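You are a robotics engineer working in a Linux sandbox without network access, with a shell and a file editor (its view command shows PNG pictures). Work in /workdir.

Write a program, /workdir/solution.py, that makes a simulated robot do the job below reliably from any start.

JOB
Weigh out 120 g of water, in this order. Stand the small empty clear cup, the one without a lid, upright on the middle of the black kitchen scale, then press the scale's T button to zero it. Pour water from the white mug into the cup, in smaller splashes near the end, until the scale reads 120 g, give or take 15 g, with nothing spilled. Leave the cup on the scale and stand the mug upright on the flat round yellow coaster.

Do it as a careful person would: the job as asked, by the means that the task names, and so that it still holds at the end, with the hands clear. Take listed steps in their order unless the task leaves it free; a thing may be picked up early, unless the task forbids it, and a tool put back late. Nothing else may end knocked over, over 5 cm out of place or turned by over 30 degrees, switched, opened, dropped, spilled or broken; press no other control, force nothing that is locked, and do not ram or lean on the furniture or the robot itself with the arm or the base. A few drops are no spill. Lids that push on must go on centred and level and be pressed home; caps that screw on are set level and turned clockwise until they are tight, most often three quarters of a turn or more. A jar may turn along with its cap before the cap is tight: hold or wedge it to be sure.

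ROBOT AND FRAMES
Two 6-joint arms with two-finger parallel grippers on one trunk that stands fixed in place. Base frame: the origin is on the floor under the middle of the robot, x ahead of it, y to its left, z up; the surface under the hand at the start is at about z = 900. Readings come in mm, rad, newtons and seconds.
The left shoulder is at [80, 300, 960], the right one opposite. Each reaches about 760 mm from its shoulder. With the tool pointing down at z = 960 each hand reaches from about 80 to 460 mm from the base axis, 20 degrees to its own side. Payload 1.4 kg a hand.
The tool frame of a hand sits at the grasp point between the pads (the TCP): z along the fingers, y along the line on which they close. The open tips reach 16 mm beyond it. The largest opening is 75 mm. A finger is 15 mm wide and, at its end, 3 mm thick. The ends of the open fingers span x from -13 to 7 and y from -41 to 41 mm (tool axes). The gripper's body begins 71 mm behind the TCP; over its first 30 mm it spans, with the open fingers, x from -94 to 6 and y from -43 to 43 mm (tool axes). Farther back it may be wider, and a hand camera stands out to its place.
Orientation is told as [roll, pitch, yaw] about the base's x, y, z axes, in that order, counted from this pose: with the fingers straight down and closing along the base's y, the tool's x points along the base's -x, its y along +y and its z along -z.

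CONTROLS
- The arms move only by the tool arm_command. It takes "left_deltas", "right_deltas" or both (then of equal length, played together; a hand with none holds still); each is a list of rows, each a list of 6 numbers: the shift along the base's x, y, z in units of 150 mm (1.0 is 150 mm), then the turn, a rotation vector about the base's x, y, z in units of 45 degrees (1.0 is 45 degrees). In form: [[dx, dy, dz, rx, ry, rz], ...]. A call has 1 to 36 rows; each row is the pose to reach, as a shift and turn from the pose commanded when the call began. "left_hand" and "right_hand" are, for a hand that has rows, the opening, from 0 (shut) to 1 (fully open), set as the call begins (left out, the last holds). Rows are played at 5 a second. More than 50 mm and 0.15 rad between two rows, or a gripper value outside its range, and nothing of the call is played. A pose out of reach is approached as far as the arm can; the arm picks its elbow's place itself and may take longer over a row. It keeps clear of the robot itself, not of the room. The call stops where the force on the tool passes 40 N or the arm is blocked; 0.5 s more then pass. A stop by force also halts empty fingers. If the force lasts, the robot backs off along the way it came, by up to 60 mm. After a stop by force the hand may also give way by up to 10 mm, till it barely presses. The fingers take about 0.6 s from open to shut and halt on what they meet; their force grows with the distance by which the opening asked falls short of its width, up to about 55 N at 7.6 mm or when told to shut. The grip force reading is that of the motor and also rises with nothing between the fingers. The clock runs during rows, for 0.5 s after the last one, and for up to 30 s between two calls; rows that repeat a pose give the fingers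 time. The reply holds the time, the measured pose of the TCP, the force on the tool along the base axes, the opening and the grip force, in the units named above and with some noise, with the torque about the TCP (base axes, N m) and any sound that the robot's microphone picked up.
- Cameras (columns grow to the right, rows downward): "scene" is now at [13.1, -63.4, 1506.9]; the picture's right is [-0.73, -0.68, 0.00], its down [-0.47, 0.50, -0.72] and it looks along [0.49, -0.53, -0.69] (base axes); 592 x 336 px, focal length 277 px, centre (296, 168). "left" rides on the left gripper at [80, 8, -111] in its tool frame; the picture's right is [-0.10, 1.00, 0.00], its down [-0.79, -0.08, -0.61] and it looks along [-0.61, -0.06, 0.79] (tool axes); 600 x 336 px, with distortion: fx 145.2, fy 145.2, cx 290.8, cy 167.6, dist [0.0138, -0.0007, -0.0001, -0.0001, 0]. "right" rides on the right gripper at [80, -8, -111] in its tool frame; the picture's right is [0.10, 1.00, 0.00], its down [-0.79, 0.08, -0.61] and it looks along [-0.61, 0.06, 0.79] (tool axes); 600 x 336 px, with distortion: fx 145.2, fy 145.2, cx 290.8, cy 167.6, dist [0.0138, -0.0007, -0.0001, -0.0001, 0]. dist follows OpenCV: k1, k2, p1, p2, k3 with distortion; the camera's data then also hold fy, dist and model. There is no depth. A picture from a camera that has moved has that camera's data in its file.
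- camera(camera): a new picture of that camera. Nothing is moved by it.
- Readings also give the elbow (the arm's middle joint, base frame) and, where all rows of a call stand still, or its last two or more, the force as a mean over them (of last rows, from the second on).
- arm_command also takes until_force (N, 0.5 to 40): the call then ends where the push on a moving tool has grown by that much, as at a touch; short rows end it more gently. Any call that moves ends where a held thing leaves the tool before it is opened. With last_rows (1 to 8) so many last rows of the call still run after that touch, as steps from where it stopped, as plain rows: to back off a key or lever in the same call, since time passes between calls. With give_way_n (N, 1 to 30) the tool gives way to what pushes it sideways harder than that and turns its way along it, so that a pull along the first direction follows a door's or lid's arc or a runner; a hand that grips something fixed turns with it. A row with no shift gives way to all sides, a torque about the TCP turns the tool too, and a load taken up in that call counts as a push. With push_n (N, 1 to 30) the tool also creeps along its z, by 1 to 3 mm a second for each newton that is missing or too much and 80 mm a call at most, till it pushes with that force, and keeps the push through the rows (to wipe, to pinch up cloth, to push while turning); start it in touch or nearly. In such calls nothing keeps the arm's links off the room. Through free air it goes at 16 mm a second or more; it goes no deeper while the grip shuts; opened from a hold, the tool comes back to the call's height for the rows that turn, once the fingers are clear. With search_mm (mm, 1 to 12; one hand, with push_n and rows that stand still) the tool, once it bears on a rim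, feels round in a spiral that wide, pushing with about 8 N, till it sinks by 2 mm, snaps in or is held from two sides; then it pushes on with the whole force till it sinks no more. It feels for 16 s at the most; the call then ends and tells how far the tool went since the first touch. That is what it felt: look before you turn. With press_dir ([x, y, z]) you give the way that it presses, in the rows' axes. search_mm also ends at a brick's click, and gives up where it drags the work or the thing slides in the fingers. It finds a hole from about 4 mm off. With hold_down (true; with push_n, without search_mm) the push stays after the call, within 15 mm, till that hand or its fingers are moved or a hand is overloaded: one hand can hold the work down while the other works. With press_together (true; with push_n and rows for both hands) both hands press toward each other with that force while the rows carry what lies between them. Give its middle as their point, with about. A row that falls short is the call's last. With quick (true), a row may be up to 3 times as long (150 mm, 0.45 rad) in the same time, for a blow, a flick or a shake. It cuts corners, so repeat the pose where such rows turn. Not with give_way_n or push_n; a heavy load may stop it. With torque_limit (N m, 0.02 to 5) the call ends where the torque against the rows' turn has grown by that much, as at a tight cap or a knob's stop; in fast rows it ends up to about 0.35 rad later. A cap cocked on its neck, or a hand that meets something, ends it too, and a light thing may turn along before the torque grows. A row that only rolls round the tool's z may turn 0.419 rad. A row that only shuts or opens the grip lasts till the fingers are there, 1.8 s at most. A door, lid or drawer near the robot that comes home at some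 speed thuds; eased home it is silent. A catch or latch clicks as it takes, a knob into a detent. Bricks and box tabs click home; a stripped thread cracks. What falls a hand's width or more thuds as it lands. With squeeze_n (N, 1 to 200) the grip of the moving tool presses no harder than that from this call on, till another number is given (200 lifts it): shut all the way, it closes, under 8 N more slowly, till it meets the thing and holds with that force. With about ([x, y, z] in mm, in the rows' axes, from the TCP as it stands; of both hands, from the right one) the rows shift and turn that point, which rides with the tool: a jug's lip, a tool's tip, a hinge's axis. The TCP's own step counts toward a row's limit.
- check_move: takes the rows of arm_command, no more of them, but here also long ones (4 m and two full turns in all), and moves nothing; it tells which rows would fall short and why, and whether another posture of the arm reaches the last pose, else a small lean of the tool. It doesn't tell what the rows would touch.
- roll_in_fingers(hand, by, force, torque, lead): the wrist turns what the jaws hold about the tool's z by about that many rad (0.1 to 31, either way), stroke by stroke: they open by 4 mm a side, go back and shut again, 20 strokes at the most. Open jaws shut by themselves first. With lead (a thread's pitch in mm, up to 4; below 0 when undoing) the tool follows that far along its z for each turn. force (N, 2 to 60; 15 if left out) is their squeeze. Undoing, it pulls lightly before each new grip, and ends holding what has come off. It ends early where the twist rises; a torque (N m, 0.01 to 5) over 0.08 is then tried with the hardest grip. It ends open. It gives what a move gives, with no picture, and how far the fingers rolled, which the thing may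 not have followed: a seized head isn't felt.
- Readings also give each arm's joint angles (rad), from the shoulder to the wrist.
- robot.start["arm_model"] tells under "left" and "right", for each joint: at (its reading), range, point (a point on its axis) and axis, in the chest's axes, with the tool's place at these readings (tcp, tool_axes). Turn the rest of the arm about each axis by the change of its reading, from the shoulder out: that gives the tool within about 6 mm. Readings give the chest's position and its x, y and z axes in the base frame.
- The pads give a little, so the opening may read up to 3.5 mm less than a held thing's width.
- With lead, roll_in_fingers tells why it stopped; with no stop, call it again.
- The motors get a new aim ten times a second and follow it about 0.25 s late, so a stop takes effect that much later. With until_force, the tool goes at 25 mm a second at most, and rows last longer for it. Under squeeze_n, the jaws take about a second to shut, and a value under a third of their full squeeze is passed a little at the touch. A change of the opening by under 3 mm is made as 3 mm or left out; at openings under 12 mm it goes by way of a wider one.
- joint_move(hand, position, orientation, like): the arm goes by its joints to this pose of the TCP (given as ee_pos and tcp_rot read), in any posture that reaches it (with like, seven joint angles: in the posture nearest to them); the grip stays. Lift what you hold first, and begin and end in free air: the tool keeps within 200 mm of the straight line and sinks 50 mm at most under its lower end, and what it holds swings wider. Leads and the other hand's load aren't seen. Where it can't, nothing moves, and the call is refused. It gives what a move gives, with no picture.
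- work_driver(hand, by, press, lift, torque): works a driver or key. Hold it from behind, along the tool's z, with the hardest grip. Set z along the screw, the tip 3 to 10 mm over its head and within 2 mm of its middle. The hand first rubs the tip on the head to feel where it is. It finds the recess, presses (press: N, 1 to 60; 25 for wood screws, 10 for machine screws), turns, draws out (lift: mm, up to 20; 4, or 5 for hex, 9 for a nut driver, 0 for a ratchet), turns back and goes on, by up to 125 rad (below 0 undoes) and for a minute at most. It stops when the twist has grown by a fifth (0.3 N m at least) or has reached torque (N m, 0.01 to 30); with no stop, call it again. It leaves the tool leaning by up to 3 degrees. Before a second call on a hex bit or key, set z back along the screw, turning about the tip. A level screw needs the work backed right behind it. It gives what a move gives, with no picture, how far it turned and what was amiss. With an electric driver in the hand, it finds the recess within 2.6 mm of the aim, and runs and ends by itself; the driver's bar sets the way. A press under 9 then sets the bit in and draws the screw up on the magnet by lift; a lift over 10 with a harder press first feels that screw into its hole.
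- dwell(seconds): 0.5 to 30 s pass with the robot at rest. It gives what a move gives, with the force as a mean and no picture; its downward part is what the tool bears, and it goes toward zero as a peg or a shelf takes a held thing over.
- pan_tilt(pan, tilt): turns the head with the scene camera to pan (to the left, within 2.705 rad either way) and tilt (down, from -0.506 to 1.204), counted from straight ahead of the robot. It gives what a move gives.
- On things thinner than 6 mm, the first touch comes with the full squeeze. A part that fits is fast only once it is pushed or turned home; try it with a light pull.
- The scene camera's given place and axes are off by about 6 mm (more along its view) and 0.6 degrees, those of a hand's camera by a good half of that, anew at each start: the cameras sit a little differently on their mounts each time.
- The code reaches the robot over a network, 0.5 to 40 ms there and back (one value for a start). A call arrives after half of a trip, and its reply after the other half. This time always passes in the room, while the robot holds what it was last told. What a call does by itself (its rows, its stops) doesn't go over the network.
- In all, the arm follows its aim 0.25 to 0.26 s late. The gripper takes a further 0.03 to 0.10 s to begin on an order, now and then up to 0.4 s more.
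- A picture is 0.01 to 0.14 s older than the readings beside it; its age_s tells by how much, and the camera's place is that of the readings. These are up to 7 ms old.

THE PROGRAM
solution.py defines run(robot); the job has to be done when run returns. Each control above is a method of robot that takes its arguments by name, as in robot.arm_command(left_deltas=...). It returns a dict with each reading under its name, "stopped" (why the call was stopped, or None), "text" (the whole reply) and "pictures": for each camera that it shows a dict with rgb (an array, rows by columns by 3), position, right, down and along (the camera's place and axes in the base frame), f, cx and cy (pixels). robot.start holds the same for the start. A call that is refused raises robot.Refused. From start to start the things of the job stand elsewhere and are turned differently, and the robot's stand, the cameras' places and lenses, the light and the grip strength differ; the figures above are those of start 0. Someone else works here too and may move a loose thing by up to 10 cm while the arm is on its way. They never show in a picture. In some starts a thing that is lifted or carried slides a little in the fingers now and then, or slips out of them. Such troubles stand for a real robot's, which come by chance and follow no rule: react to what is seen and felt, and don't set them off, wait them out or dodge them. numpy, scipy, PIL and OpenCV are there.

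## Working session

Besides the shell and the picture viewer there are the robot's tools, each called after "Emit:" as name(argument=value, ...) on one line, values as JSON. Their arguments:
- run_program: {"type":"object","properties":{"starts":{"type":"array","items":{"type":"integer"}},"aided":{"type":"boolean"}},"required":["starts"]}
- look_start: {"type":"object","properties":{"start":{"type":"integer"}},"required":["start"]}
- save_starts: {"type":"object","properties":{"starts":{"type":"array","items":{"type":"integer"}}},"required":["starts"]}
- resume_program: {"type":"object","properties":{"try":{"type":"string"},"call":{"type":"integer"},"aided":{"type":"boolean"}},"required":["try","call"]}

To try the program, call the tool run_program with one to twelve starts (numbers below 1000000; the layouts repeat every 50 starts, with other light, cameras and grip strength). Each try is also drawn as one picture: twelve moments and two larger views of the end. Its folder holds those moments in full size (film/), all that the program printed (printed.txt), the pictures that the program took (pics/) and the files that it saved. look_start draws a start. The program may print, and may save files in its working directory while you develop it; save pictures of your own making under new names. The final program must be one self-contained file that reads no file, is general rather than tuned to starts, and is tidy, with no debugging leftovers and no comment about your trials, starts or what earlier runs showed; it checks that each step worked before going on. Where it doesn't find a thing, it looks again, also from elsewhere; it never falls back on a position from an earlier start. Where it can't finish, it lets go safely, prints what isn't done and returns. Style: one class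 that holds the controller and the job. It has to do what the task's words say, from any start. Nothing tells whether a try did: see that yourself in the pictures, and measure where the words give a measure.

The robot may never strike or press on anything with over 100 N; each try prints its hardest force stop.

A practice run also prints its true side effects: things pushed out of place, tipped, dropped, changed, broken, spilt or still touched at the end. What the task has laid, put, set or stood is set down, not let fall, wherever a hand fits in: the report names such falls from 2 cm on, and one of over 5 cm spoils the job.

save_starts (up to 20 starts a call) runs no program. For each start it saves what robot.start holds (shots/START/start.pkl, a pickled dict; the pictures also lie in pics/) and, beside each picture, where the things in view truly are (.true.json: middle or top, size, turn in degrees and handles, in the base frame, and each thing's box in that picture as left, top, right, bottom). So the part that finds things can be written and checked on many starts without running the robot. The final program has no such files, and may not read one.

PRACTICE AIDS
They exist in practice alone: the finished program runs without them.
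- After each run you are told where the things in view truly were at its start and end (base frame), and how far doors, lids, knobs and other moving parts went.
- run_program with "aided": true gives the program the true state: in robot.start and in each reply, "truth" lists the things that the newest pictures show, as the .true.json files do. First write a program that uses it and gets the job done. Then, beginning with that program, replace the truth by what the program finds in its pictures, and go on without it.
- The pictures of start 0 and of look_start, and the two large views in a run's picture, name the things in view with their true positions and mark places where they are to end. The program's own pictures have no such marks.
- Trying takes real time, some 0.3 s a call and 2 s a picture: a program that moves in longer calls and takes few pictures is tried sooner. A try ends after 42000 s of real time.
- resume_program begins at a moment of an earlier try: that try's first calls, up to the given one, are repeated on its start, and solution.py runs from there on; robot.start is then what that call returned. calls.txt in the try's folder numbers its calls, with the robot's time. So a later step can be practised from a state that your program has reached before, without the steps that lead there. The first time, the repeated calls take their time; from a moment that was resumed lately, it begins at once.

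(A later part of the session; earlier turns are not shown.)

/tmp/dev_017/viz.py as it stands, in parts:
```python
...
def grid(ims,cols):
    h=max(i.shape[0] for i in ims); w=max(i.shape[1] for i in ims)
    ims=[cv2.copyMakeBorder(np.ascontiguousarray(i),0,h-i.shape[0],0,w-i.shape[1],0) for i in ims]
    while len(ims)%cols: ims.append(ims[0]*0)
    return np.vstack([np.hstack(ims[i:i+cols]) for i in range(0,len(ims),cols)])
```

```bash
cd /workdir && sed -n 585,1010p solution.py
```

```text
RIM_STAGES = ((55, 70), (30, 51), (4, 32))
HANDLE_STAGES = ((85, 105), (70, 75), (60, 48), (52, 22))
BUTTON_STAGES = ((20, 50), (0, 18))
CARRY_HEIGHT, HOVER_HEIGHT = 38.0, 22.0
WEIR = 0.63  # grams a second that run over the lip for each square mm of head


class WaterWeigher:
    def __init__(self, robot):
        self.robot, self.reading = robot, robot.start
        self.random = np.random.default_rng(0)
        self.doubt = np.zeros((6 * len(STATES),) * 2)
        self.mount = {camera: np.eye(4) for camera in ("scene", *SIDE)}
        self.joint_error = {hand: np.zeros(6) for hand in SIDE}
        self.things, self.holder, self.picked_at, self.views = {}, {}, {}, {}
        self.drive = {hand: self.idle_drive(hand) for hand in SIDE}
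        self.facing = np.degrees(self.reading["head pan, tilt"][0])
        self.inks = [cv2.GaussianBlur(draw_reading(grams), (0, 0), 2.0) for grams in READINGS]
        self.in_cup, self.in_mug, self.bench_colour, self.watchers = 0, None, None, set()
        self.loosen("scene", [0.009, 0.009, 0.009, 4, 4, 7])
        for hand in SIDE:
            self.loosen(hand, [0.005, 0.005, 0.005, 2.5, 2.5, 4])
            self.loosen(hand + " joints", JOINT_ERROR)

    # ------------------------------------------------------------ the filter

    def read(self, hand):
        """The tool's pose as the motors tell it."""
        axes = Rotation.from_euler("xyz", self.reading[hand + "_tcp_rot"]).as_matrix() @ DOWN
        return frame(axes, self.reading[hand + "_ee_pos"])

    def gap(self, hand):
        return self.reading[hand + "_finger_gap"]

    def correction(self, hand, read):
        """The motion from where a tool is read to where it is."""
        return bent(hand, read, self.joint_error[hand])

    def tool(self, hand):
        return self.correction(hand, self.read(hand)) @ self.read(hand)

    def as_read(self, hand, tool):
        read = tool
        for _ in range(3):
            read = inv(self.correction(hand, read)) @ tool
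        return read

    def pose(self, name):
        return self.tool(self.holder[name]) @ self.things[name] if name in self.holder else self.things[name]

    def loosen(self, name, deviations):
        """Add doubt to a part of the state; for a held thing it is told in the tool's axes."""
        carry = adjoint(inv(self.things[name])) if name in self.holder else np.eye(6)
        self.doubt[BLOCK[name], BLOCK[name]] += carry * np.square(deviations) @ carry.T

    def reset(self, name, pose, deviations, hand=None):
        """Start afresh on a thing, which stands free or rides with a hand."""
        self.holder.pop(name, None)
        self.things[name] = inv(self.tool(hand)) @ pose if hand else pose
        if hand:
            self.holder[name] = hand
        self.doubt[BLOCK[name]] = self.doubt[:, BLOCK[name]] = 0
        self.loosen(name, deviations)

    def twists(self, name, pose):
        """How each entry of the state moves a camera or a thing."""
        twists = np.zeros((6, len(self.doubt)))
        twists[:, BLOCK[name]] = adjoint(pose)
        hand = name if name in SIDE else self.holder.get(name)
        if hand:
            twists[:, BLOCK[hand + " joints"]] = joint_twists(hand, self.read(hand)).T
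        return twists

    def learn(self, link, fit, noise=FIT_NOISE):
        """Take in a fitted twist, which depends on the state through link."""
        cross = self.doubt @ link.T
        expected = link @ cross + noise
        change = cross @ np.linalg.solve(expected, fit.twist)
        self.doubt -= cross @ fit.information @ inv(np.eye(6) + expected @ fit.information) @ cross.T
        self.doubt = (self.doubt + self.doubt.T) / 2
        for poses in (self.mount, self.things):
            for name in poses:
                poses[name] = poses[name] @ screw(change[BLOCK[name]])
        for hand in SIDE:
            self.joint_error[hand] += change[BLOCK[hand + " joints"]]

    # ------------------------------------------------------------ seeing

    def snap(self, camera):
        view = self.views[camera] = make_view(self.robot.camera(camera=camera)["pictures"][camera])
        view.camera = camera
        for name in self.things:
            if name not in self.holder:
                self.loosen(name, [0, 0, 0.02 if name == "mug" else 0.002, 0.5, 0.5, 0])
        return view

    def prepare(self, view, name):
        """Give a view its best known pose, and mask what may hide the named thing."""
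        view.pose = view.told @ self.mount[view.camera]
        if view.camera in SIDE:
            view.pose = self.correction(view.camera, self.read(view.camera)) @ view.pose
        bodies = []
        for hand in SIDE:
            tool = self.tool(hand)
            bodies += [apply(tool, body) for body in hand_bodies(self.gap(hand))]
            if view.camera != hand:
                disc = ring(1, 0, 10) @ view.pose[:3, :3].T
                joints, stalk = posture(hand, tool).places[1:5], apply(tool, box((0, 85), (0,), (-120,)))
                bodies += [np.vstack([a + 48 * disc, b + 48 * disc]) for a, b in zip(joints, joints[1:])]
                bodies.append(np.vstack([end + 18 * disc for end in stalk]))
        if name != "mug" and "mug" in self.things:
            bodies.append(apply(self.pose("mug"), SHAPES["mug"][0].points))
        view.depth = depth_map(view, bodies)
        return view

    def fit_thing(self, view, name):
        """How a thing's twist in a view depends on the state, and the fit of its outline."""
        self.prepare(view, name)
        pose = self.pose(name)
        link = adjoint(inv(pose)) @ (self.twists(name, pose) - self.twists(view.camera, view.pose))
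        return link, fit_outline(view, pose, SHAPES[name], link @ self.doubt @ link.T, self.random)

    def track(self, view, name, again=True):
        """Whether a thing is about where it is expected, learning from it if so; None if it is hidden."""
        link, fit = self.fit_thing(view, name)
        if fit and fit.met > MATCH[name] + (0 if again else 0.12) and fit.surprise < 25:
            self.learn(link, fit)
            return True
        if not fit or fit.share < 0.5:
            return None if again else False
        if again and view.camera == self.holder.get(name, "scene"):
            self.loosen(name, SLID if name in self.holder else NUDGED)
            return self.track(view, name, again=False)
        return False

    def look(self, *cameras):
        """For each thing: True if a camera sees it where expected, else False if one should have, else None."""
        seen = dict.fromkeys(SHAPES)
        for view in [self.snap(camera) for camera in cameras]:
            if view.camera in SIDE and self.gap(view.camera) > 25 and view.camera not in self.holder.values():
                self.fit_fingers(view)
            if view.camera in SIDE:
                self.orient(view)
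            for name in SHAPES:
                result = self.track(view, name)
                if result is not None:
                    seen[name] = seen[name] or result
        return seen

    def least_doubt(self, name, steps, score):
        """Loosen a part of the state by steps, as far as that clearly raises a score."""
        guesses = []
        for deviations in steps:
            self.loosen(name, deviations)
            guesses.append((score() - 0.09 * len(guesses), self.doubt.copy()))
        self.doubt = max(guesses, key=lambda guess: guess[0])[1]

    def orient(self, view):
        """Get a hand's camera roughly right from all that stands in its view, since one outline alone can mislead."""
        joints, scale = view.camera + " joints", self.pose("scale")
        self.prepare(view, None if "mug" in self.holder else "mug")
        parts = [part(piece.cue, apply(inv(scale) @ self.pose(name), piece.points), above=piece.above)
                 for name in ("mug", "scale", "coaster") if name not in self.holder
                 for piece in SHAPES[name] if not piece.tube]
        shape = [edge.part for edge in outline(view, scale, parts) if edge.share > 0.4]
        link = -adjoint(inv(scale)) @ self.twists(view.camera, view.pose)

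        def fit_all():
            return fit_outline(view, scale, shape, link @ self.doubt @ link.T + 4 * FIT_NOISE, self.random)

        if len(shape) > 1:
            self.least_doubt(joints, (0 * JOINT_ERROR, JOINT_ERROR), lambda: share_met(fit_all()))
            fit, doubt = fit_all(), self.doubt.copy()
            if share_met(fit) > 0.55:
                self.learn(link, fit, 5 * FIT_NOISE)
                self.doubt += 0.25 * (doubt - self.doubt)

    def fit_fingers(self, view):
        """Learn how a hand's camera sits on its mount from the outline of its fingers."""
        hand = self.prepare(view, None).camera
        view.depth = depth_map(view, [])
        link = np.zeros((6, len(self.doubt)))
        link[:, BLOCK[hand]] = -adjoint(inv(self.tool(hand)) @ view.pose)
        fit = fit_outline(view, self.tool(hand), finger_backs(self.gap(hand)), link @ self.doubt @ link.T, self.random)
        if share_met(fit) > 0.35:
            self.learn(link, fit)

    def find(self, view, name):
        """Search the whole table for a thing, and the top of the scale as well for the cup."""
        self.prepare(view, name)
        shape = SHAPES[name][:2]
        yaws = self.facing + np.arange(-40, 41, 10) if name == "scale" else [0]
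        candidates = search_table(view, shape, np.array([200, 0, TABLE]), 1100, yaws)[:30]
        if name == "cup":
            candidates += search_table(view, shape, apply(self.pose("scale"), PAN[None])[0], 80, yaws)[:1]
        for merit, pose in candidates:
            if name != "scale" and not -200 < (inv(self.pose("scale")) @ pose)[0, 3] < 240:
                continue
            fit = fit_outline(view, pose, shape, np.diag([1e-4, 1e-4, 0.01, 25, 25, 4]), self.random)
            if merit < 0.55 or not fit or len(fit.edges) < len(shape) or min(fit.share, fit.hits.mean()) < 0.6:
                continue
            inside, outside = edge_colours(view, pose @ screw(fit.twist), fit.edges[0])
            if name == "scale":
                self.bench_colour = unit(outside)
            if name == "cup" and not self.looks_clear(inside, outside, on_scale=pose[2, 3] > TABLE + 9):
                continue
            self.reset(name, pose, [0, 0, 0.1, 6, 6, 0])
            if name == "mug":
                self.find_handle(view)
            return self.track(view, name)
        return False

    def looks_clear(self, inside, outside, on_scale):
        """Whether the colours along an outline are those of clear plastic before the scale or the bench."""
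        red, _, blue = inside / outside
        if on_scale:
            return 1.2 < red < 2.5 and 0.9 < blue / red < 1.3
        return norm(unit(outside) - self.bench_colour) < 0.08 and 0.55 < red < 1 and 1.12 < blue / red < 2.2

    def find_handle(self, view):
        mug = self.pose("mug")
        evidence = handle_evidence(self.prepare(view, "mug"), mug, YAWS)
        change = wrap(YAWS[evidence.argmax()] - bearing(mug[:3, 0]))
        if abs(change) > 14:
            self.reset("mug", mug @ spin(z=change), [0, 0, 0.08, 5, 5, 0])

    def survey(self, *needed):
        """Check on all things with the head and search for those that have moved, from several views if need be."""
        missing = set(needed)
        for swing, tilt in ((0, 0.9), (0, 0.8), (25, 0.85), (-25, 0.85), (60, 0.85), (-60, 0.85)):
            self.face(self.facing + swing, tilt)
            view = self.snap("scene")
            for name in SHAPES:
                seen = name in self.things and self.track(view, name)
                lost = seen is False or (seen is None and name in missing)
                if lost and name not in self.holder and (name == "scale" or "scale" in self.things):
                    seen = self.find(view, name)
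                if seen:
                    missing.discard(name)
            if not missing:
                return self.face(self.facing, 0.9)
            for hand in SIDE:
                if hand not in self.holder.values():
                    self.park(hand)
        raise RuntimeError("cannot find the " + ", ".join(sorted(missing)))

    def face(self, pan, tilt):
        if norm(np.subtract(self.reading["head pan, tilt"], (np.radians(pan), tilt))) > 0.02:
            self.reading = self.robot.pan_tilt(pan=float(np.radians(pan)), tilt=tilt)
            self.loosen("scene", [0.006, 0.006, 0.006, 3, 3, 3])

    def shown(self, camera):
        """What the display shows to a camera, or None."""
        view = self.prepare(self.snap(camera), "scale")
        scale = self.pose("scale")
        fit = fit_outline(view, scale, SHAPES["scale"][1:], np.diag([3e-4] * 3 + [4] * 3), self.random)
        return read_display(view, scale @ screw(fit.twist), self.inks, self.in_cup) if fit else None

    def weigh(self, camera):
        """The weight once the display is steady, or None."""
        last = self.shown(camera)
        for _ in range(6):
            self.wait(0.6)
            grams = self.shown(camera)
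            if grams is not None and last is not None and abs(grams - last) <= 1:
                return grams
            last = grams
        return None

    # ------------------------------------------------------------ moving

    def wait(self, seconds):
        self.reading = self.robot.dwell(seconds=seconds)

    def idle_drive(self, hand):
        """What is asked of an arm that is commanded to just where it is."""
        return SimpleNamespace(goal=self.read(hand), commanded=self.read(hand), lead=np.zeros(6), force=np.zeros(3))

    def command(self, hand):
        """The pose to command for an arm's goal: its joints act as springs, against friction and the tool's force."""
        drive = self.drive[hand]
        load = self.things["mug"] @ shift(z=38) if self.holder.get("mug") == hand else np.eye(4)
        point = place_of(drive.goal @ load)
        torques = joint_twists(hand, drive.goal) @ np.r_[np.cross(point, drive.force), drive.force]
        return bent(hand, drive.goal, drive.lead + torques / STIFFNESS) @ drive.goal

    def play(self, hand, reads, force=None, **options):
        """Play tool poses, given as they should read, a row each, and ease into a force. False if the arm lags."""
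        drive = self.drive[hand]
        forces = np.linspace(drive.force, drive.force if force is None else force, len(reads))
        for first in range(0, len(reads), 36):
            before, origin, rows = self.read(hand), drive.commanded, []
            for read, drive.force in zip(reads[first:first + 36], forces[first:]):
                motion = posture(hand, read).angles - posture(hand, drive.goal).angles
                drive.goal, drive.lead = read, np.clip(drive.lead + 2 * motion, -FRICTION, FRICTION)
                last, wanted = drive.commanded, self.command(hand)
                drive.commanded = blend(last, wanted, 1 / max(1, stride(last, wanted, 48, 0.14)))
                rows.append(np.hstack(between(origin, drive.commanded)) / np.repeat([150, np.pi / 4], 3))
            self.reading = self.robot.arm_command(**{hand + "_deltas": np.array(rows).tolist()}, **options)
            self.loosen(hand + " joints", JOINT_DRIFT * np.sqrt(min(4, stride(before, self.read(hand), 70, 0.35))))
            if self.reading["stopped"] or stride(self.read(hand), drive.goal, 45, 0.25) > 1:
                self.drive[hand] = self.idle_drive(hand)
                return False
        return True

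    def move(self, hand, *poses, pace=1.0, **options):
        """Take the tool through poses, easing in and out."""
        reads = [self.drive[hand].goal] + [self.as_read(hand, pose) for pose in poses]
        legs = [stride(a, b, 28, 0.09) + 1e-6 for a, b in zip(reads, reads[1:])]
        marks = np.cumsum([0] + legs)
        count = int(np.ceil(marks[-1] / pace)) + 1
        eased = (1 - np.cos(np.pi * np.r_[1:count + 1, count] / count)) / 2
        at = np.interp(eased * marks[-1], marks, np.arange(len(marks))).clip(0, len(legs) - 1e-9)
        return self.play(hand, [blend(reads[int(t)], reads[int(t) + 1], t % 1) for t in at], **options)

    def settle(self, hand, pose, within=1.5):
        """Work off what the soft joints leave between the tool and a pose, but do not press on what is in the way."""
        unmet = np.zeros(3)
        for attempt in range(8):
            start = self.tool(hand)
            if stride(start, pose, 1, 0.01) < within + 0.75 * max(attempt - 2, 0) or norm(unmet) > 14:
                break
            if not self.urge(hand, blend(start, pose, 0.25 if attempt else 0.1), pose):
                return False
            asked, made = 0.8 * place_of(pose - start), place_of(self.tool(hand) - start)
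            unmet = (unmet + asked - made) * (dot(asked, made) < 0.4 * dot(asked, asked))
        if norm(unmet) > 10:
            self.urge(hand, shift(*unmet) @ pose, pose)
        return norm(place_of(self.tool(hand) - pose)) < within + 5

    def urge(self, hand, start, pose):
        """Add the step from a start to a pose to what the arm is commanded."""
        self.drive[hand].goal = self.as_read(hand, start)
        self.drive[hand].commanded = self.command(hand)
        return self.move(hand, pose, pace=0.4)

    def grip(self, hand, gap, squeeze=200, rows=2):
        self.play(hand, [self.drive[hand].goal] * rows, squeeze_n=squeeze, **{hand + "_hand": gap / OPEN})

    def exert(self, hand, force):
        """Have a tool bear or push with a force where it stands."""
        self.play(hand, [self.drive[hand].goal] * (3 + int(norm(force - self.drive[hand].force) / 2)), force)

    def balls(self, hand, tools, gap):
        """The balls of an arm, followed by those of what it holds."""
        centres, radii = arm_balls(hand, tools, gap)
        for name in (name for name in self.holder if self.holder[name] == hand):
            radius, height = SIZE[name]
            held = np.vstack([ring(radius - 6, 6, 8), (height - 25) * UP])
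            centres = np.concatenate([centres, apply(tools @ self.things[name], held)], -2)
            radii = np.r_[radii, [4] * 8, radius]
        return centres, radii

    def trouble(self, hand, tools, gap=OPEN, touching=None, carrying=None, other=None, berth=0):
        """How awkward tool poses are for reach and room; up to about 1 is fine, from 4 on they will not do.

        The fingers may be touching one thing, and one that is carried is out of the way. The other arm stands
        still, or goes through the given tool poses. Berth is extra room to give to the things that could tip.
        """
        centres, radii = (arm_balls if carrying else self.balls)(hand, tools, gap)
        room = centres[..., 2] - TABLE - radii
        if "scale" in self.things:
            behind = apply(inv(self.pose("scale")), centres)[..., 0] - 125
            room = np.minimum(room, np.maximum(room - 70, -behind - radii))
        for name in self.things:
            if name not in self.holder and name != carrying:
                apart = distance_to(name, self.things[name], centres) - radii
                if name == touching:
                    apart[..., :4] += 99
                elif name in TALL:
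                    apart -= berth
                room = np.minimum(room, apart)
        others, sizes = self.balls(OTHER[hand], self.tool(OTHER[hand])[None] if other is None else other,
                                   self.gap(OTHER[hand]))
        for centre, size in zip(others.reshape(-1, 3), np.tile(sizes, len(others))):
            room = np.minimum(room, norm(centres - centre, axis=-1) - radii - size - 20)
        strain = posture(hand, tools).strain
        return 2 * strain ** 2 + 30 * np.maximum(strain - 0.9, 0) + (np.maximum(14 - room.min(-1), 0) / 7) ** 2

    def route(self, hand, goal):
        """Tool poses that swing round the shoulder to a goal, by as small a detour up or inward as keeps them clear."""
        loaded = hand in self.holder.values()
        ends, stands = [self.tool(hand), goal], []
        for end in ends:
            stands.append(upright(shoulder(hand), bearing(apply(end, WRIST[None])[0] - shoulder(hand))))
        parts = np.linspace(0, 1, 25)
        lift, draw, delay = (column[:, None] for column in combinations(
            (0, 15, 35, 70, 120, 180), (0, 50, 110, 180), (0, 0.2)))
        ahead = np.clip((parts - delay) / (1 - 2 * delay), 0, 1)
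        bump = np.minimum(1, 4 * np.minimum(parts, 1 - parts))
        paths = (blend(*stands, ahead) @ shift(-draw * bump, 0, lift * bump)
                 @ blend(inv(stands[0]) @ ends[0], inv(stands[1]) @ ends[1], ahead))
        trouble = self.trouble(hand, paths, self.gap(hand), berth=0 if loaded else 30)
        if loaded:
            trouble = np.maximum(trouble, np.linspace(*trouble[0, [0, -1]], len(parts)))
        cost = trouble.sum(1, keepdims=True) + (lift + draw) / (2 if loaded else 60) + delay
        return paths[cost.argmin(), 1:]

    def travel(self, hand, goal, within, **options):
        """Take an empty hand to a pose, aiming a little high since the arm sags on the way."""
        return self.move(hand, *self.route(hand, backed(goal, 0, 12)), **options) and self.settle(hand, goal, within)

    def park(self, hand):
        """Take an arm out of the head's view and the other arm's way; stretched, if its elbow would hide the bench."""
        self.watchers.discard(hand)
        toward = np.clip(SIDE[hand] * self.facing, -20, 50)
        goal = (upright(shoulder(hand), SIDE[hand] * (60 + 1.2 * toward))
                @ shift(235 + 6 * max(toward - 15, 0), 0, 110) @ pitched(30))
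        if norm(place_of(self.tool(hand) - goal)) > 50:
            self.travel(hand, goal, within=30)

    def get_ready(self):
        """Raise and park the arms, and find everything."""
        for hand in SIDE:
            start = self.tool(hand)
            back = upright(0 * UP, self.facing)[:3, 0] * (-35 if start[2, 3] < TABLE + 40 else 0)
            self.move(hand, shift(*back) @ start, shift(*back[:2], max(0, TABLE + 150 - start[2, 3])) @ start,
                      **{hand + "_hand": 1.0})
            self.park(hand)
            self.fit_fingers(self.snap(hand))
        self.survey("scale")
        self.facing = bearing(self.pose("scale")[:3, 0])
        self.survey(*SHAPES)

    # ------------------------------------------------------------ picking and placing
```

```bash
cd /workdir && sed -n 1010,1499p solution.py
```

```text
    def headings(self, hand, place):
        return bearing(place - shoulder(hand)) + np.arange(-72, 73, 4)

    def visit_trouble(self, hand, tools, gap, **options):
        """The trouble of coming to tool poses, working there and lifting off."""
        return np.max([self.trouble(hand, backed(tools, back, up), gap, **options)
                       for back, up in ((0, 0), (0, 18), (55, 25))], 0)

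    def close_in(self, name, hand, aim, stages, gap):
        """Come up to the pose that aim gives by stages (back, up), skipping the first ones if they are awkward.

        The hand looks at each stage, and goes back the way it came if the thing is gone or something is in the way.
        """
        def trouble_at(stage):
            return self.trouble(hand, backed(aim(), *stage), gap, touching=name)

        costs, way = np.array([trouble_at(stage) for stage in stages]), []
        for stage in stages[np.argmax(costs < costs[-1] + 3):]:
            pose, last = backed(aim(), *stage), stage == stages[-1]
            if way:
                arrived = self.move(hand, pose, pace=0.6)
            else:
                arrived = self.travel(hand, pose, within=8, squeeze_n=200, **{hand + "_hand": gap / OPEN})
            way.append(self.tool(hand))
            if not (arrived and self.look_out(hand, name, last) and max(map(trouble_at, ((0, 0), stages[-1]))) < 12
                    and self.settle(hand, backed(aim(), *stage), 1.5 if last else 6)):
                self.move(hand, *way[::-1], backed(way[0], 0, 20), pace=0.6)
                return False
        return True

    def look_out(self, hand, name, close=False):
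        """Whether the thing that a hand goes for is where expected; from close by, the hand itself has to see it.

        Other things that have been moved are found again.
        """
        from_head, from_hand = self.look("scene"), self.look(hand)
        if from_head[name] and from_hand[name] is False:
            self.loosen(hand + " joints", JOINT_ERROR / 2)
            from_hand = self.look(hand)
        for other in TALL:
            if other != name and from_head[other] is False and not from_hand[other]:
                self.find(self.views["scene"], other)
        return from_hand[name] or (from_head[name] and not close)

    def pick(self, name, hand, aim, stages, gap, width, squeeze):
        """Close in on a thing and grip it; aim gives the pose to grip in."""
        if not self.close_in(name, hand, aim, stages, gap):
            return False
        if self.move(hand, aim(), pace=0.3) and self.settle(hand, aim(), 2):
            self.grip(hand, 0, squeeze, rows=7)
            if abs(self.gap(hand) - width) < 4 + width / 30:
                self.picked_at[name] = self.pose(name)
                self.reset(name, self.pose(name), [0.06, 0.03, 0.05, 1.5, 2.5, 1.5], hand)
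                return True
            self.grip(hand, gap, rows=4)
        self.move(hand, *(backed(self.tool(hand), *stage) for stage in stages[::-1]), pace=0.5)
        return False

    def holds(self, name):
        """Whether a thing is still in the fingers. If it is not, the hand opens and draws away."""
        hand = self.holder[name]
        if self.gap(hand) > (45 if name == "cup" else 1):
            return True
        self.let_go(name)
        return False

    def tool_for(self, name, pose):
        return pose @ inv(self.things[name])

    def lift(self, name):
        """Take up a gripped thing's weight and raise it to the height for carrying. False if it is lost."""
        hand = self.holder[name]
        if name == "mug":
            self.exert(hand, self.mug_weight())
            self.loosen(hand + " joints", JOINT_SAG)
        self.move(hand, backed(self.tool(hand), 0, CARRY_HEIGHT), pace=0.3)
        return self.review(name) is not None

    def mug_weight(self, poured=0):
        return (MUG_GRAMS + self.in_mug - poured) * 0.0098 * UP

    def review(self, name):
        """Look how a held thing sits, for it may have slid. Gives what look gives, or None if it is gone."""
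        hand = self.holder[name]
        if not self.holds(name):
            return None
        view = self.snap(hand)
        self.least_doubt(name, (CREPT, SWUNG, SLID), lambda: share_met(self.fit_thing(view, name)[1]))
        self.track(view, name)
        return self.look(hand, "scene", *self.watchers)

    def carry(self, name, aim):
        """Take a held thing to the tool pose that aim gives in short legs, raising it whenever it has slid down.

        Gives what the last look gave, or None if the thing is lost or does not get there.
        """
        hand = self.holder[name]
        for _ in range(6):
            path = self.route(hand, aim())
            legs = 1 + int(norm(np.diff(place_of(path), axis=0), axis=1).sum() / 110)
            moved = self.move(hand, *path[:len(path) // legs], pace=0.25)
            seen = self.review(name)
            if not (moved and seen):
                break
            if legs == 1 and self.move(hand, aim(), pace=0.3) and self.settle(hand, aim(), 5):
                return seen
            height = apply(self.pose(name), SHAPES[name][0].points)[:, 2].min() - TABLE
            if height < CARRY_HEIGHT / 2:
                self.move(hand, backed(self.tool(hand), 0, 0.8 * CARRY_HEIGHT - height), pace=0.3)
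        return None

    def set_down(self, name, spot, support=None, gap=OPEN):
        """Stand a held thing at a pose, which is told in the axes of its support if it has one.

        One that has tipped too far in the fingers for the hand to right it lands on its far edge and is eased flat.
        """
        hand, radius, leans = self.holder[name], SIZE[name][0], np.arange(0, 45, 3)

        def tool_at(height, lean):
            stand = self.pose(support) @ spot if support else spot
            return self.tool_for(name, stand @ shift(radius, 0, height) @ spin(y=lean) @ shift(-radius))

        def least_lean():
            centres, radii = arm_balls(hand, tool_at(0, leans), gap)
            return leans[((centres[..., 2] - radii).min(1) > TABLE + 4).argmax()]

        for last in (False, False, False, True):
            seen = name in self.holder and self.carry(name, lambda: tool_at(HOVER_HEIGHT, least_lean()))
            if name not in self.holder:
                return False
            lean = least_lean()
            if seen and seen.get(support) is False:
                self.carry(name, lambda: self.tool_for(name, shift(z=CARRY_HEIGHT) @ self.picked_at[name]))
                self.survey(support)
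            elif norm(place_of(self.tool(hand) - tool_at(HOVER_HEIGHT, lean))) < 18 or (last and not support):
                self.settle(hand, tool_at(10, lean), 2)
                self.move(hand, tool_at(0, lean), pace=0.15)
                self.settle(hand, tool_at(0, lean), 4)
                self.exert(hand, 0 * UP)
                if lean > 5:
                    self.grip(hand, 0, squeeze=3)
                    self.move(hand, frame(tool_at(0, lean)[:3, :3], place_of(tool_at(-6, 0))), pace=0.1)
                self.let_go(name, gap)
                return True
        raise RuntimeError(f"cannot set the {name} down")

    def let_go(self, name, gap=OPEN, way_out=(55, 25)):
        hand, pose = self.holder[name], self.pose(name)
        floor = TABLE
        for support, top in (("scale", PAN[2]), ("coaster", COASTER_HEIGHT)):
            if distance_to(support, self.pose(support), vector(*pose[:2, 3], [TABLE + 1]))[0] == 0:
                floor = TABLE + top
        self.play(hand, [self.drive[hand].goal] * 5, 0 * UP, squeeze_n=200, **{hand + "_hand": gap / OPEN})
        self.reset(name, upright((*pose[:2, 3], floor), bearing(pose[:3, 0])), [0, 0, 0.08, 5, 5, 0])
        self.loosen(hand + " joints", JOINT_SAG * (name == "mug"))
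        self.move(hand, backed(self.tool(hand), *way_out), pace=0.4)
        self.move(hand, backed(self.tool(hand), 25, 35))

    def stands_on(self, name, support, middle, within):
        offset = place_of(inv(self.pose(support)) @ self.pose(name)) - middle
        return name not in self.holder and norm(offset[:2]) < within

    # ------------------------------------------------------------ the cup and the T button

    def plan_cup(self):
        """The hand, its grip on the cup, and the cup's pose on the scale when the tool heads along its x.

        To a scale that is far off, the cup is held by the fingertips and lands leaning back a little.
        """
        cup, scale, plans = place_of(self.pose("cup")), self.pose("scale"), []
        pan = apply(scale, PAN[None])[0]
        for hand, (pitch, height, back, lean), short in product(SIDE, CUP_GRIPS, (0, 8, 16)):
            grip = shift(-back, 0, height) @ pitched(pitch)
            picks = upright(cup, self.headings(hand, cup)) @ grip
            spots = (upright(pan - short * unit((pan - shoulder(hand)) * [1, 1, 0]), self.headings(hand, pan))
                     @ shift(-CUP_FOOT) @ spin(y=-lean) @ shift(CUP_FOOT))
            askew = np.linspace(-1.5, 1.5, len(picks)) ** 2
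            there = self.visit_trouble(hand, picks, OPEN, touching="cup", berth=8) + askew
            here = self.visit_trouble(hand, spots @ grip, OPEN, carrying="cup", berth=8) + askew
            plans.append((there.min() + here.min() + (short + back + lean / 2) / 4 + pitch / 30, hand,
                          shift(*-cup) @ picks[there.argmin()], inv(scale) @ spots[here.argmin()]))
        return min(plans, key=lambda plan: plan[0])[1:]

    def cup_is_placed(self, within=28):
        return self.stands_on("cup", "scale", PAN, within)

    def stand_cup(self):
        for _ in range(6):
            if self.cup_is_placed(27 if self.in_cup else 23):
                return
            hand, grip, spot = self.plan_cup()
            self.things["cup"] = upright(place_of(self.pose("cup")), bearing(grip[:3, 2]))
            self.reset("cup", self.pose("cup"), [0, 0, 0, 6, 6, 0])
            self.look("scene")
            if (self.pick("cup", hand, lambda: shift(*place_of(self.pose("cup"))) @ grip,
                          CUP_STAGES, OPEN, 2 * CUP_RADIUS - 3, 8) and self.lift("cup")):
                self.set_down("cup", spot, "scale")
            self.park(hand)
            self.survey("scale", "cup")
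        raise RuntimeError("cannot get the cup onto the scale")

    def plan_press(self):
        """The hand, and its pose in the scale's axes with the shut fingertips on the T button."""
        scale, plans = self.pose("scale"), []
        button = apply(scale, BUTTON[None])[0]
        for hand in SIDE:
            heading, pitch = combinations(self.headings(hand, button)[9:-9], np.arange(20, 53, 4))
            tools = upright(button, heading) @ pitched(pitch) @ shift(-4, 0, -16)
            cost = (self.visit_trouble(hand, tools, 0, touching="scale", berth=15) + pitch / 20
                    + ((heading - heading.mean()) / 30) ** 2)
            plans.append((cost.min(), hand, inv(scale) @ tools[cost.argmin()]))
        return min(plans, key=lambda plan: plan[0])[1:]

    def tare(self):
        for force, onward in ((7, 0), (12, 0), (12, -5), (12, 5), (20, 0), (30, 0)):
            hand, press = self.plan_press()
            press = backed(press, -onward, 0)
            self.travel(hand, backed(self.pose("scale") @ press @ spin(y=-18), 25, 110), within=12, squeeze_n=200,
                        **{hand + "_hand": 0.0})
            self.look_out(hand, "scale")
            there, grams = self.close_in("scale", hand, lambda: self.pose("scale") @ press, BUTTON_STAGES, 0), None
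            if there:
                touch = self.pose("scale") @ press
                self.settle(hand, backed(touch, 0, 5), 2)
                self.move(hand, backed(touch, 0, -3), pace=0.2)
                self.exert(hand, force * unit(0.2 * touch[:3, 2] - UP))
                self.exert(hand, 0 * UP)
                self.move(hand, backed(touch, 0, 15), backed(touch, 15, 70))
                self.wait(2.5)
                grams = self.shown(hand)
            self.park(hand)
            self.survey("scale", "cup")
            if there and self.cup_is_placed() and (grams == 0 or self.shown("scene") == 0):
                return
            self.stand_cup()
        raise RuntimeError("the scale does not show 0 g")

    # ------------------------------------------------------------ the mug

    def plan_pour(self, hand, grip):
        """The trouble of pouring with this grip on the mug, and the best heading for it."""
        cup = place_of(self.pose("cup"))
        headings = self.headings(hand, cup)
        cost = np.max([self.trouble(hand, pouring(cup, headings, -SIDE[hand], tilt) @ grip, 12, carrying="mug")
                       for tilt in (45, 72)], 0) + np.linspace(-2, 2, len(headings)) ** 2
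        return cost.min(), headings[cost.argmin()]

    def plan_coaster(self, hand, grip):
        """The trouble of setting the mug on the coaster with this grip, and its best pose in the coaster's axes."""
        coaster = self.pose("coaster")
        middle = place_of(coaster) + COASTER_HEIGHT * UP
        heading, short = combinations(self.headings(hand, middle), (0, 5, 10))
        spots = upright(middle - short[:, None] * unit((middle - shoulder(hand)) * [1, 1, 0]), heading)
        cost = (self.visit_trouble(hand, spots @ grip, 45, carrying="mug") + short / 4
                + ((heading - heading.mean()) / 50) ** 2)
        return cost.min(), inv(coaster) @ spots[cost.argmin()]

    def plan_handle(self):
        """The nearer hand, and its grip on the handle that suits the pouring and the coaster best."""
        middle = place_of(self.pose("mug") + self.pose("coaster")) / 2
        hand = min(SIDE, key=lambda hand: norm(middle - shoulder(hand)))
        plans = []
        for pitch, raised in HANDLE_GRIPS:
            grip = shift(*HANDLE + (BITE, 0, raised)) @ pitched(pitch)
            cost = self.plan_pour(hand, grip)[0] + self.plan_coaster(hand, grip)[0] + pitch / 20
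            plans.append((cost + self.handle_trouble(hand, grip, YAWS, 99).min(), grip))
        return hand, min(plans, key=lambda plan: plan[0])[1]

    def handle_trouble(self, hand, grip, yaws, cap=5):
        """The trouble of taking the handle, were the mug turned to these yaws where it stands."""
        place = place_of(self.pose("mug"))
        askew = wrap(yaws - bearing(place - shoulder(hand)))
        cost = self.visit_trouble(hand, upright(place, yaws) @ grip, 50, carrying="mug")
        return np.minimum(cost, cap) + (askew / 50) ** 2

    def turn_mug(self, hand, handle_grip):
        """Pinch the mug's rim at one side and turn it where it stands, to bring the handle within reach."""
        mug, plans = self.pose("mug"), []
        place, yaw = place_of(mug), bearing(mug[:3, 0])
        headings = self.headings(hand, place)
        turns = headings[None] - headings[:, None]
        after = np.interp((yaw + turns) % 360, YAWS, self.handle_trouble(hand, handle_grip, YAWS))
        for side, (pitch, depth, ahead) in product((1, -1), RIM_GRIPS):
            grips = (spin(z=headings) @ shift(ahead, side * (MUG_BORE + 1), MUG_HEIGHT - depth)
                     @ pitched(pitch) @ shift(z=-12))
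            cost = np.max([self.trouble(hand, backed(shift(*place) @ grips, *stage), 30, carrying="mug")
                           for stage in ((0, 0), *RIM_STAGES)], 0)
            on_handle = np.maximum(60 - abs(wrap(headings + side * 90 - yaw - 180)), 0) / 5
            total = (cost + on_handle)[:, None] + cost + after + (pitch / 42) ** 2
            first, last = np.unravel_index(total.argmin(), total.shape)
            plans.append((total.min(), grips[first], turns[first, last]))
        _, grip, angle = min(plans, key=lambda plan: plan[0])
        if (self.pick("mug", hand, lambda: shift(*place_of(self.pose("mug"))) @ grip, RIM_STAGES, 30, 5.2, 40)
                and self.review("mug")):
            axis = place_of(self.pose("mug"))
            swing = upright(axis + 6 * UP, np.linspace(0, angle, 12)) @ shift(*-axis)
            self.move(hand, *swing @ self.tool(hand), pace=0.45)
            self.let_go("mug", 26, (3, 38))

    def take_mug(self):
        """Get hold of the mug's handle."""
        for attempt in range(8):
            self.survey(*SHAPES)
            self.find_handle(self.snap("scene"))
            if self.in_mug is None:
                drop = water_line(self.prepare(self.snap("scene"), "mug"), self.pose("mug"))
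                self.in_mug = water_under(0, -drop) if drop else None
            hand, grip = self.plan_handle()
            costs = self.handle_trouble(hand, grip, bearing(self.pose("mug")[:3, 0]) + YAWS)
            if costs[0] > costs.min() + (2 if attempt < 3 else 0.5):
                self.turn_mug(hand, grip)
            elif self.pick("mug", hand, lambda: self.pose("mug") @ grip, HANDLE_STAGES, 50, 10.5, 200):
                return hand
            self.park(hand)
        raise RuntimeError("cannot get hold of the mug")

    def grip_is_firm(self):
        """Whether the handle still sits well between the pads."""
        bite, _, raised = place_of(inv(self.things["mug"])) - HANDLE
        return bite > -3 and raised < 25

    def watch(self, hand, others):
        """Bring a hand's camera to where it sees the display, the cup and the lip, clear of the other tool's poses."""
        lens = self.snap(hand)
        lens.pose = inv(self.read(hand)) @ lens.told
        lens.depth = cv2.erode(depth_map(lens, hand_bodies(0)), np.ones((17, 17), np.uint8), borderValue=0)
        scale = self.pose("scale")
        x, y, z, heading, pitch, roll = self.random.uniform((-260, -260, 100, -70, 5, -45),
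                                                            (-40, 260, 230, 70, 60, 45), (30000, 6)).T
        eyes = apply(scale, vector(x, y, z))
        tools = (upright(eyes, heading + bearing(eyes - shoulder(hand))) @ pitched(pitch) @ spin(z=roll)
                 @ shift(*-place_of(lens.pose)))
        targets = np.vstack([apply(scale, DISPLAY + box((-12, 12), (-31, 31), (0,))),
                             place_of(self.pose("cup")) + box((-35, 35), (0,), (0, 85)),
                             place_of(self.pose("cup")) + box((-45, 45), (-45, 45), (165,))])
        local = apply(inv(tools), targets)
        pixels = project(lens, local)
        area = abs(np.linalg.det(pixels[:, 1:3] - pixels[:, :1]))
        slant = unit(eyes - targets[:4].mean(0))[:, 2]
        cost = (~in_sight(lens, local) @ np.r_[[10] * 4, [0.8] * 8] + np.maximum(34 - np.sqrt(area), 0) / 2.5
                + 10 * np.maximum(0.6 - slant, 0) + 3 * (norm(place_of(tools - self.tool(hand)), axis=1) < 50))
        few = np.argsort(cost + 2 * posture(hand, tools).strain ** 2)[:4000]
        cost = (cost[few] + self.trouble(hand, tools[few], 40, other=others, berth=20)
                + self.trouble(hand, backed(tools[few], -15, -20), 40, other=others[-1:]))
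        self.travel(hand, tools[few[cost.argmin()]], within=8, squeeze_n=200, **{hand + "_hand": 0.0})
        self.watchers.add(hand)
        self.look(hand)

    def read_weight(self, watcher, others):
        """Read what is in the cup, from other places too if need be."""
        for _ in range(3):
            grams = self.weigh(watcher)
            if grams is not None:
                self.in_cup = grams
                return grams
            self.watch(watcher, others)
        raise RuntimeError("cannot read the scale")

    def outflow(self, held, tilts):
        """The grams that leave a mug holding so much while it goes through tilts, a row each."""
        left = np.array(held, float)
        for before, after in zip(tilts, tilts[1:]):
            for part_way in (0.125, 0.375, 0.625, 0.875):
                tilt = before + part_way * (after - before)
                head = np.maximum(left - water_under(tilt), 0) / (water_under(tilt, 4) - water_under(tilt)) * 4
                left = left - 0.05 * WEIR * head ** 2
        return held - left

    def plan_splash(self, grams):
        """Tilts, a row each, that pour so much in one brisk splash, since a slow trickle runs down the wall."""
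        brim, rows = brim_tilt(self.in_mug), max(1, round(grams / 5))
        peaks = brim + np.arange(1, 25, 0.1)
        start = np.minimum(peaks, brim + 6)
        tilts = np.array([0 * peaks + brim - 4, 0.3 * start + 0.7 * (brim - 4), *np.linspace(start, peaks, rows + 1),
                          peaks - 7, 0 * peaks + brim_tilt(self.in_mug - grams) - 5])
        return tilts[:, abs(self.outflow(self.in_mug, tilts) - grams).argmin()]

    def pour(self):
        """Pour until the scale shows the weight, taking the mug anew whenever something has come out of place."""
        for _ in range(9):
            self.stand_cup()
            self.pour_with(self.take_mug())
            if self.in_cup > TARGET - TOLERANCE + 5:
                return
            self.put_away()
            self.survey(*SHAPES)
        raise RuntimeError("cannot pour enough water")

    def pour_with(self, hand):
        """Bring the gripped mug to the cup, pour in ever smaller splashes while all is in order, and right it."""
        watcher = OTHER[hand]
        heading = self.plan_pour(hand, inv(self.things["mug"]))[1]
        self.in_mug = self.in_mug or water_under(0, -35)

        def tool_at(tilt, away=0.0):
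            return self.tool_for("mug", pouring(place_of(self.pose("cup")), heading, -SIDE[hand], tilt, away))

        def in_order(seen):
            return (seen and seen["mug"] and seen["cup"] and self.grip_is_firm() and self.cup_is_placed()
                    and self.trouble(hand, tool_at(np.array([45, 72])), 12, carrying="mug").max() < 8)

        others = np.array([self.tool(hand), tool_at(0, 1), tool_at(45), tool_at(72)])
        self.watch(watcher, others)
        self.read_weight(watcher, others)
        if self.look("scene")["cup"] is False or not self.cup_is_placed():
            self.let_go("mug", 50)
            return
        if not (self.lift("mug") and self.grip_is_firm() and in_order(self.carry("mug", lambda: tool_at(0, 1)))):
            return
        tilt = brim_tilt(self.in_mug) - 12
        if self.move(hand, *tool_at(np.linspace(0, tilt, 6), np.linspace(1, 0.2, 6)), pace=0.5):
            self.settle(hand, tool_at(tilt, 0.2), 3)
        try:
            for _ in range(12):
                missing = TARGET - self.in_cup
                if missing <= 5 or not (in_order(self.review("mug")) and self.settle(hand, tool_at(tilt))):
                    break
                tilts = self.plan_splash(max(0.6 * missing, min(missing, 10)))
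                tilt, before = tilts[-1], self.in_cup
                self.splash(hand, tool_at, tilts)
                self.reckon_rest(tilts, self.read_weight(watcher, others) - before)
        finally:
            if "mug" in self.holder and self.holds("mug"):
                self.move(hand, *tool_at(np.linspace(tilt, 0, 6), np.linspace(0, 1, 6)), pace=0.5)
        self.read_weight(watcher, others)

    def splash(self, hand, tool_at, tilts):
        grams = self.outflow(self.in_mug, tilts)
        if self.move(hand, tool_at(tilts[0]), pace=0.3):
            self.play(hand, [self.as_read(hand, tool) for tool in tool_at(tilts[1:])], self.mug_weight(grams))
            self.in_cup += grams
        self.wait(1.0)

    def reckon_rest(self, tilts, poured):
        """Work out what is left in the mug from what a splash has poured."""
        amounts = self.in_mug + np.arange(-60, 60)
        miss = abs(self.outflow(amounts, tilts) - poured) + 0.02 * abs(amounts - self.in_mug)
        self.in_mug = amounts[miss.argmin()] - poured

    def stand_mug(self):
        for attempt in range(7):
            hand = self.holder.get("mug") or self.take_mug()
            if self.pose("mug")[2, 3] > TABLE + 20 or self.lift("mug"):
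                self.set_down("mug", self.plan_coaster(hand, inv(self.things["mug"]))[1], "coaster", 50)
            self.park(hand)
            self.park(OTHER[hand])
            self.survey("mug")
            if self.stands_on("mug", "coaster", 0, COASTER_RADIUS - MUG_RADIUS + 2 * (attempt - 1)):
                return
        raise RuntimeError("cannot get the mug onto the coaster")

    # ------------------------------------------------------------ the whole job

    def put_away(self):
        """Stand whatever is held where it was taken from, and get the hands clear."""
        for name in list(self.holder):
            self.set_down(name, self.picked_at[name], gap=50 if name == "mug" else OPEN)
        for hand in SIDE:
            self.park(hand)

    def check(self):
        self.survey("scale", "cup")
        self.stand_cup()
        if abs(self.in_cup - TARGET) > TOLERANCE:
            raise RuntimeError(f"the scale shows {self.in_cup:.0f} g")

    def attempt(self, step):
        try:
            step()
        except (RuntimeError, ValueError, self.robot.Refused) as error:
            print(f"Stopped: {error}.")
            return False
        return True

    def run(self):
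        steps = [(self.get_ready, "find the things"), (self.stand_cup, "stand the cup on the scale"),
                 (self.tare, "zero the scale"), (self.pour, f"pour {TARGET} g"),
                 (self.stand_mug, "stand the mug on the coaster"), (self.check, f"leave {TARGET} g on the scale")]
        while steps and self.attempt(steps[0][0]):
            steps.pop(0)
        if steps:
            print("Not done: " + ", ".join(task for _, task in steps) + ".")
            self.attempt(self.put_away)
        else:
            print(f"Done: the scale shows {self.in_cup} g.")


def run(robot):
    WaterWeigher(robot).run()
```

```bash
cd /workdir && ./py - <<'E'
import glob,cv2,numpy as np
from viz import grid
ims=[]
for s in (229,234):
    fs=sorted(glob.glob(f'runs/027_start{s}/pics/*_left.png'))
    print(s,len(fs),[f[-12:-9] for f in fs])
    for f in (fs[-8],fs[-4],fs[-1]):
        im=cv2.imread(f)[::-1,::-1][140:300,290:490]
        im=cv2.resize(im,None,fx=2.5,fy=2.5,interpolation=cv2.INTER_CUBIC); cv2.putText(im,f'{s} {f[-12:-9]}',(3,16),0,0.6,(255,0,255),2); ims.append(im)
cv2.imwrite('/tmp/m2.png',grid(ims,3))
E
cat runs/027_start229/printed.txt runs/027_start234/printed.txt
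```

```text
229 38 ['000', '004', '017', '021', '024', '027', '035', '036', '039', '040', '043', '044', '047', '048', '067', '071', '074', '084', '135', '139', '140', '142', '149', '154', '159', '164', '171', '181', '183', '187', '192', '194', '198', '206', '208', '211', '213', '218']
234 37 ['000', '004', '017', '021', '024', '034', '037', '040', '043', '050', '051', '054', '055', '058', '059', '062', '063', '211', '215', '216', '218', '225', '230', '235', '241', '250', '253', '257', '263', '265', '269', '278', '280', '283', '285', '290', '295']
Done: the scale shows 118 g.
Done: the scale shows 116 g.
```

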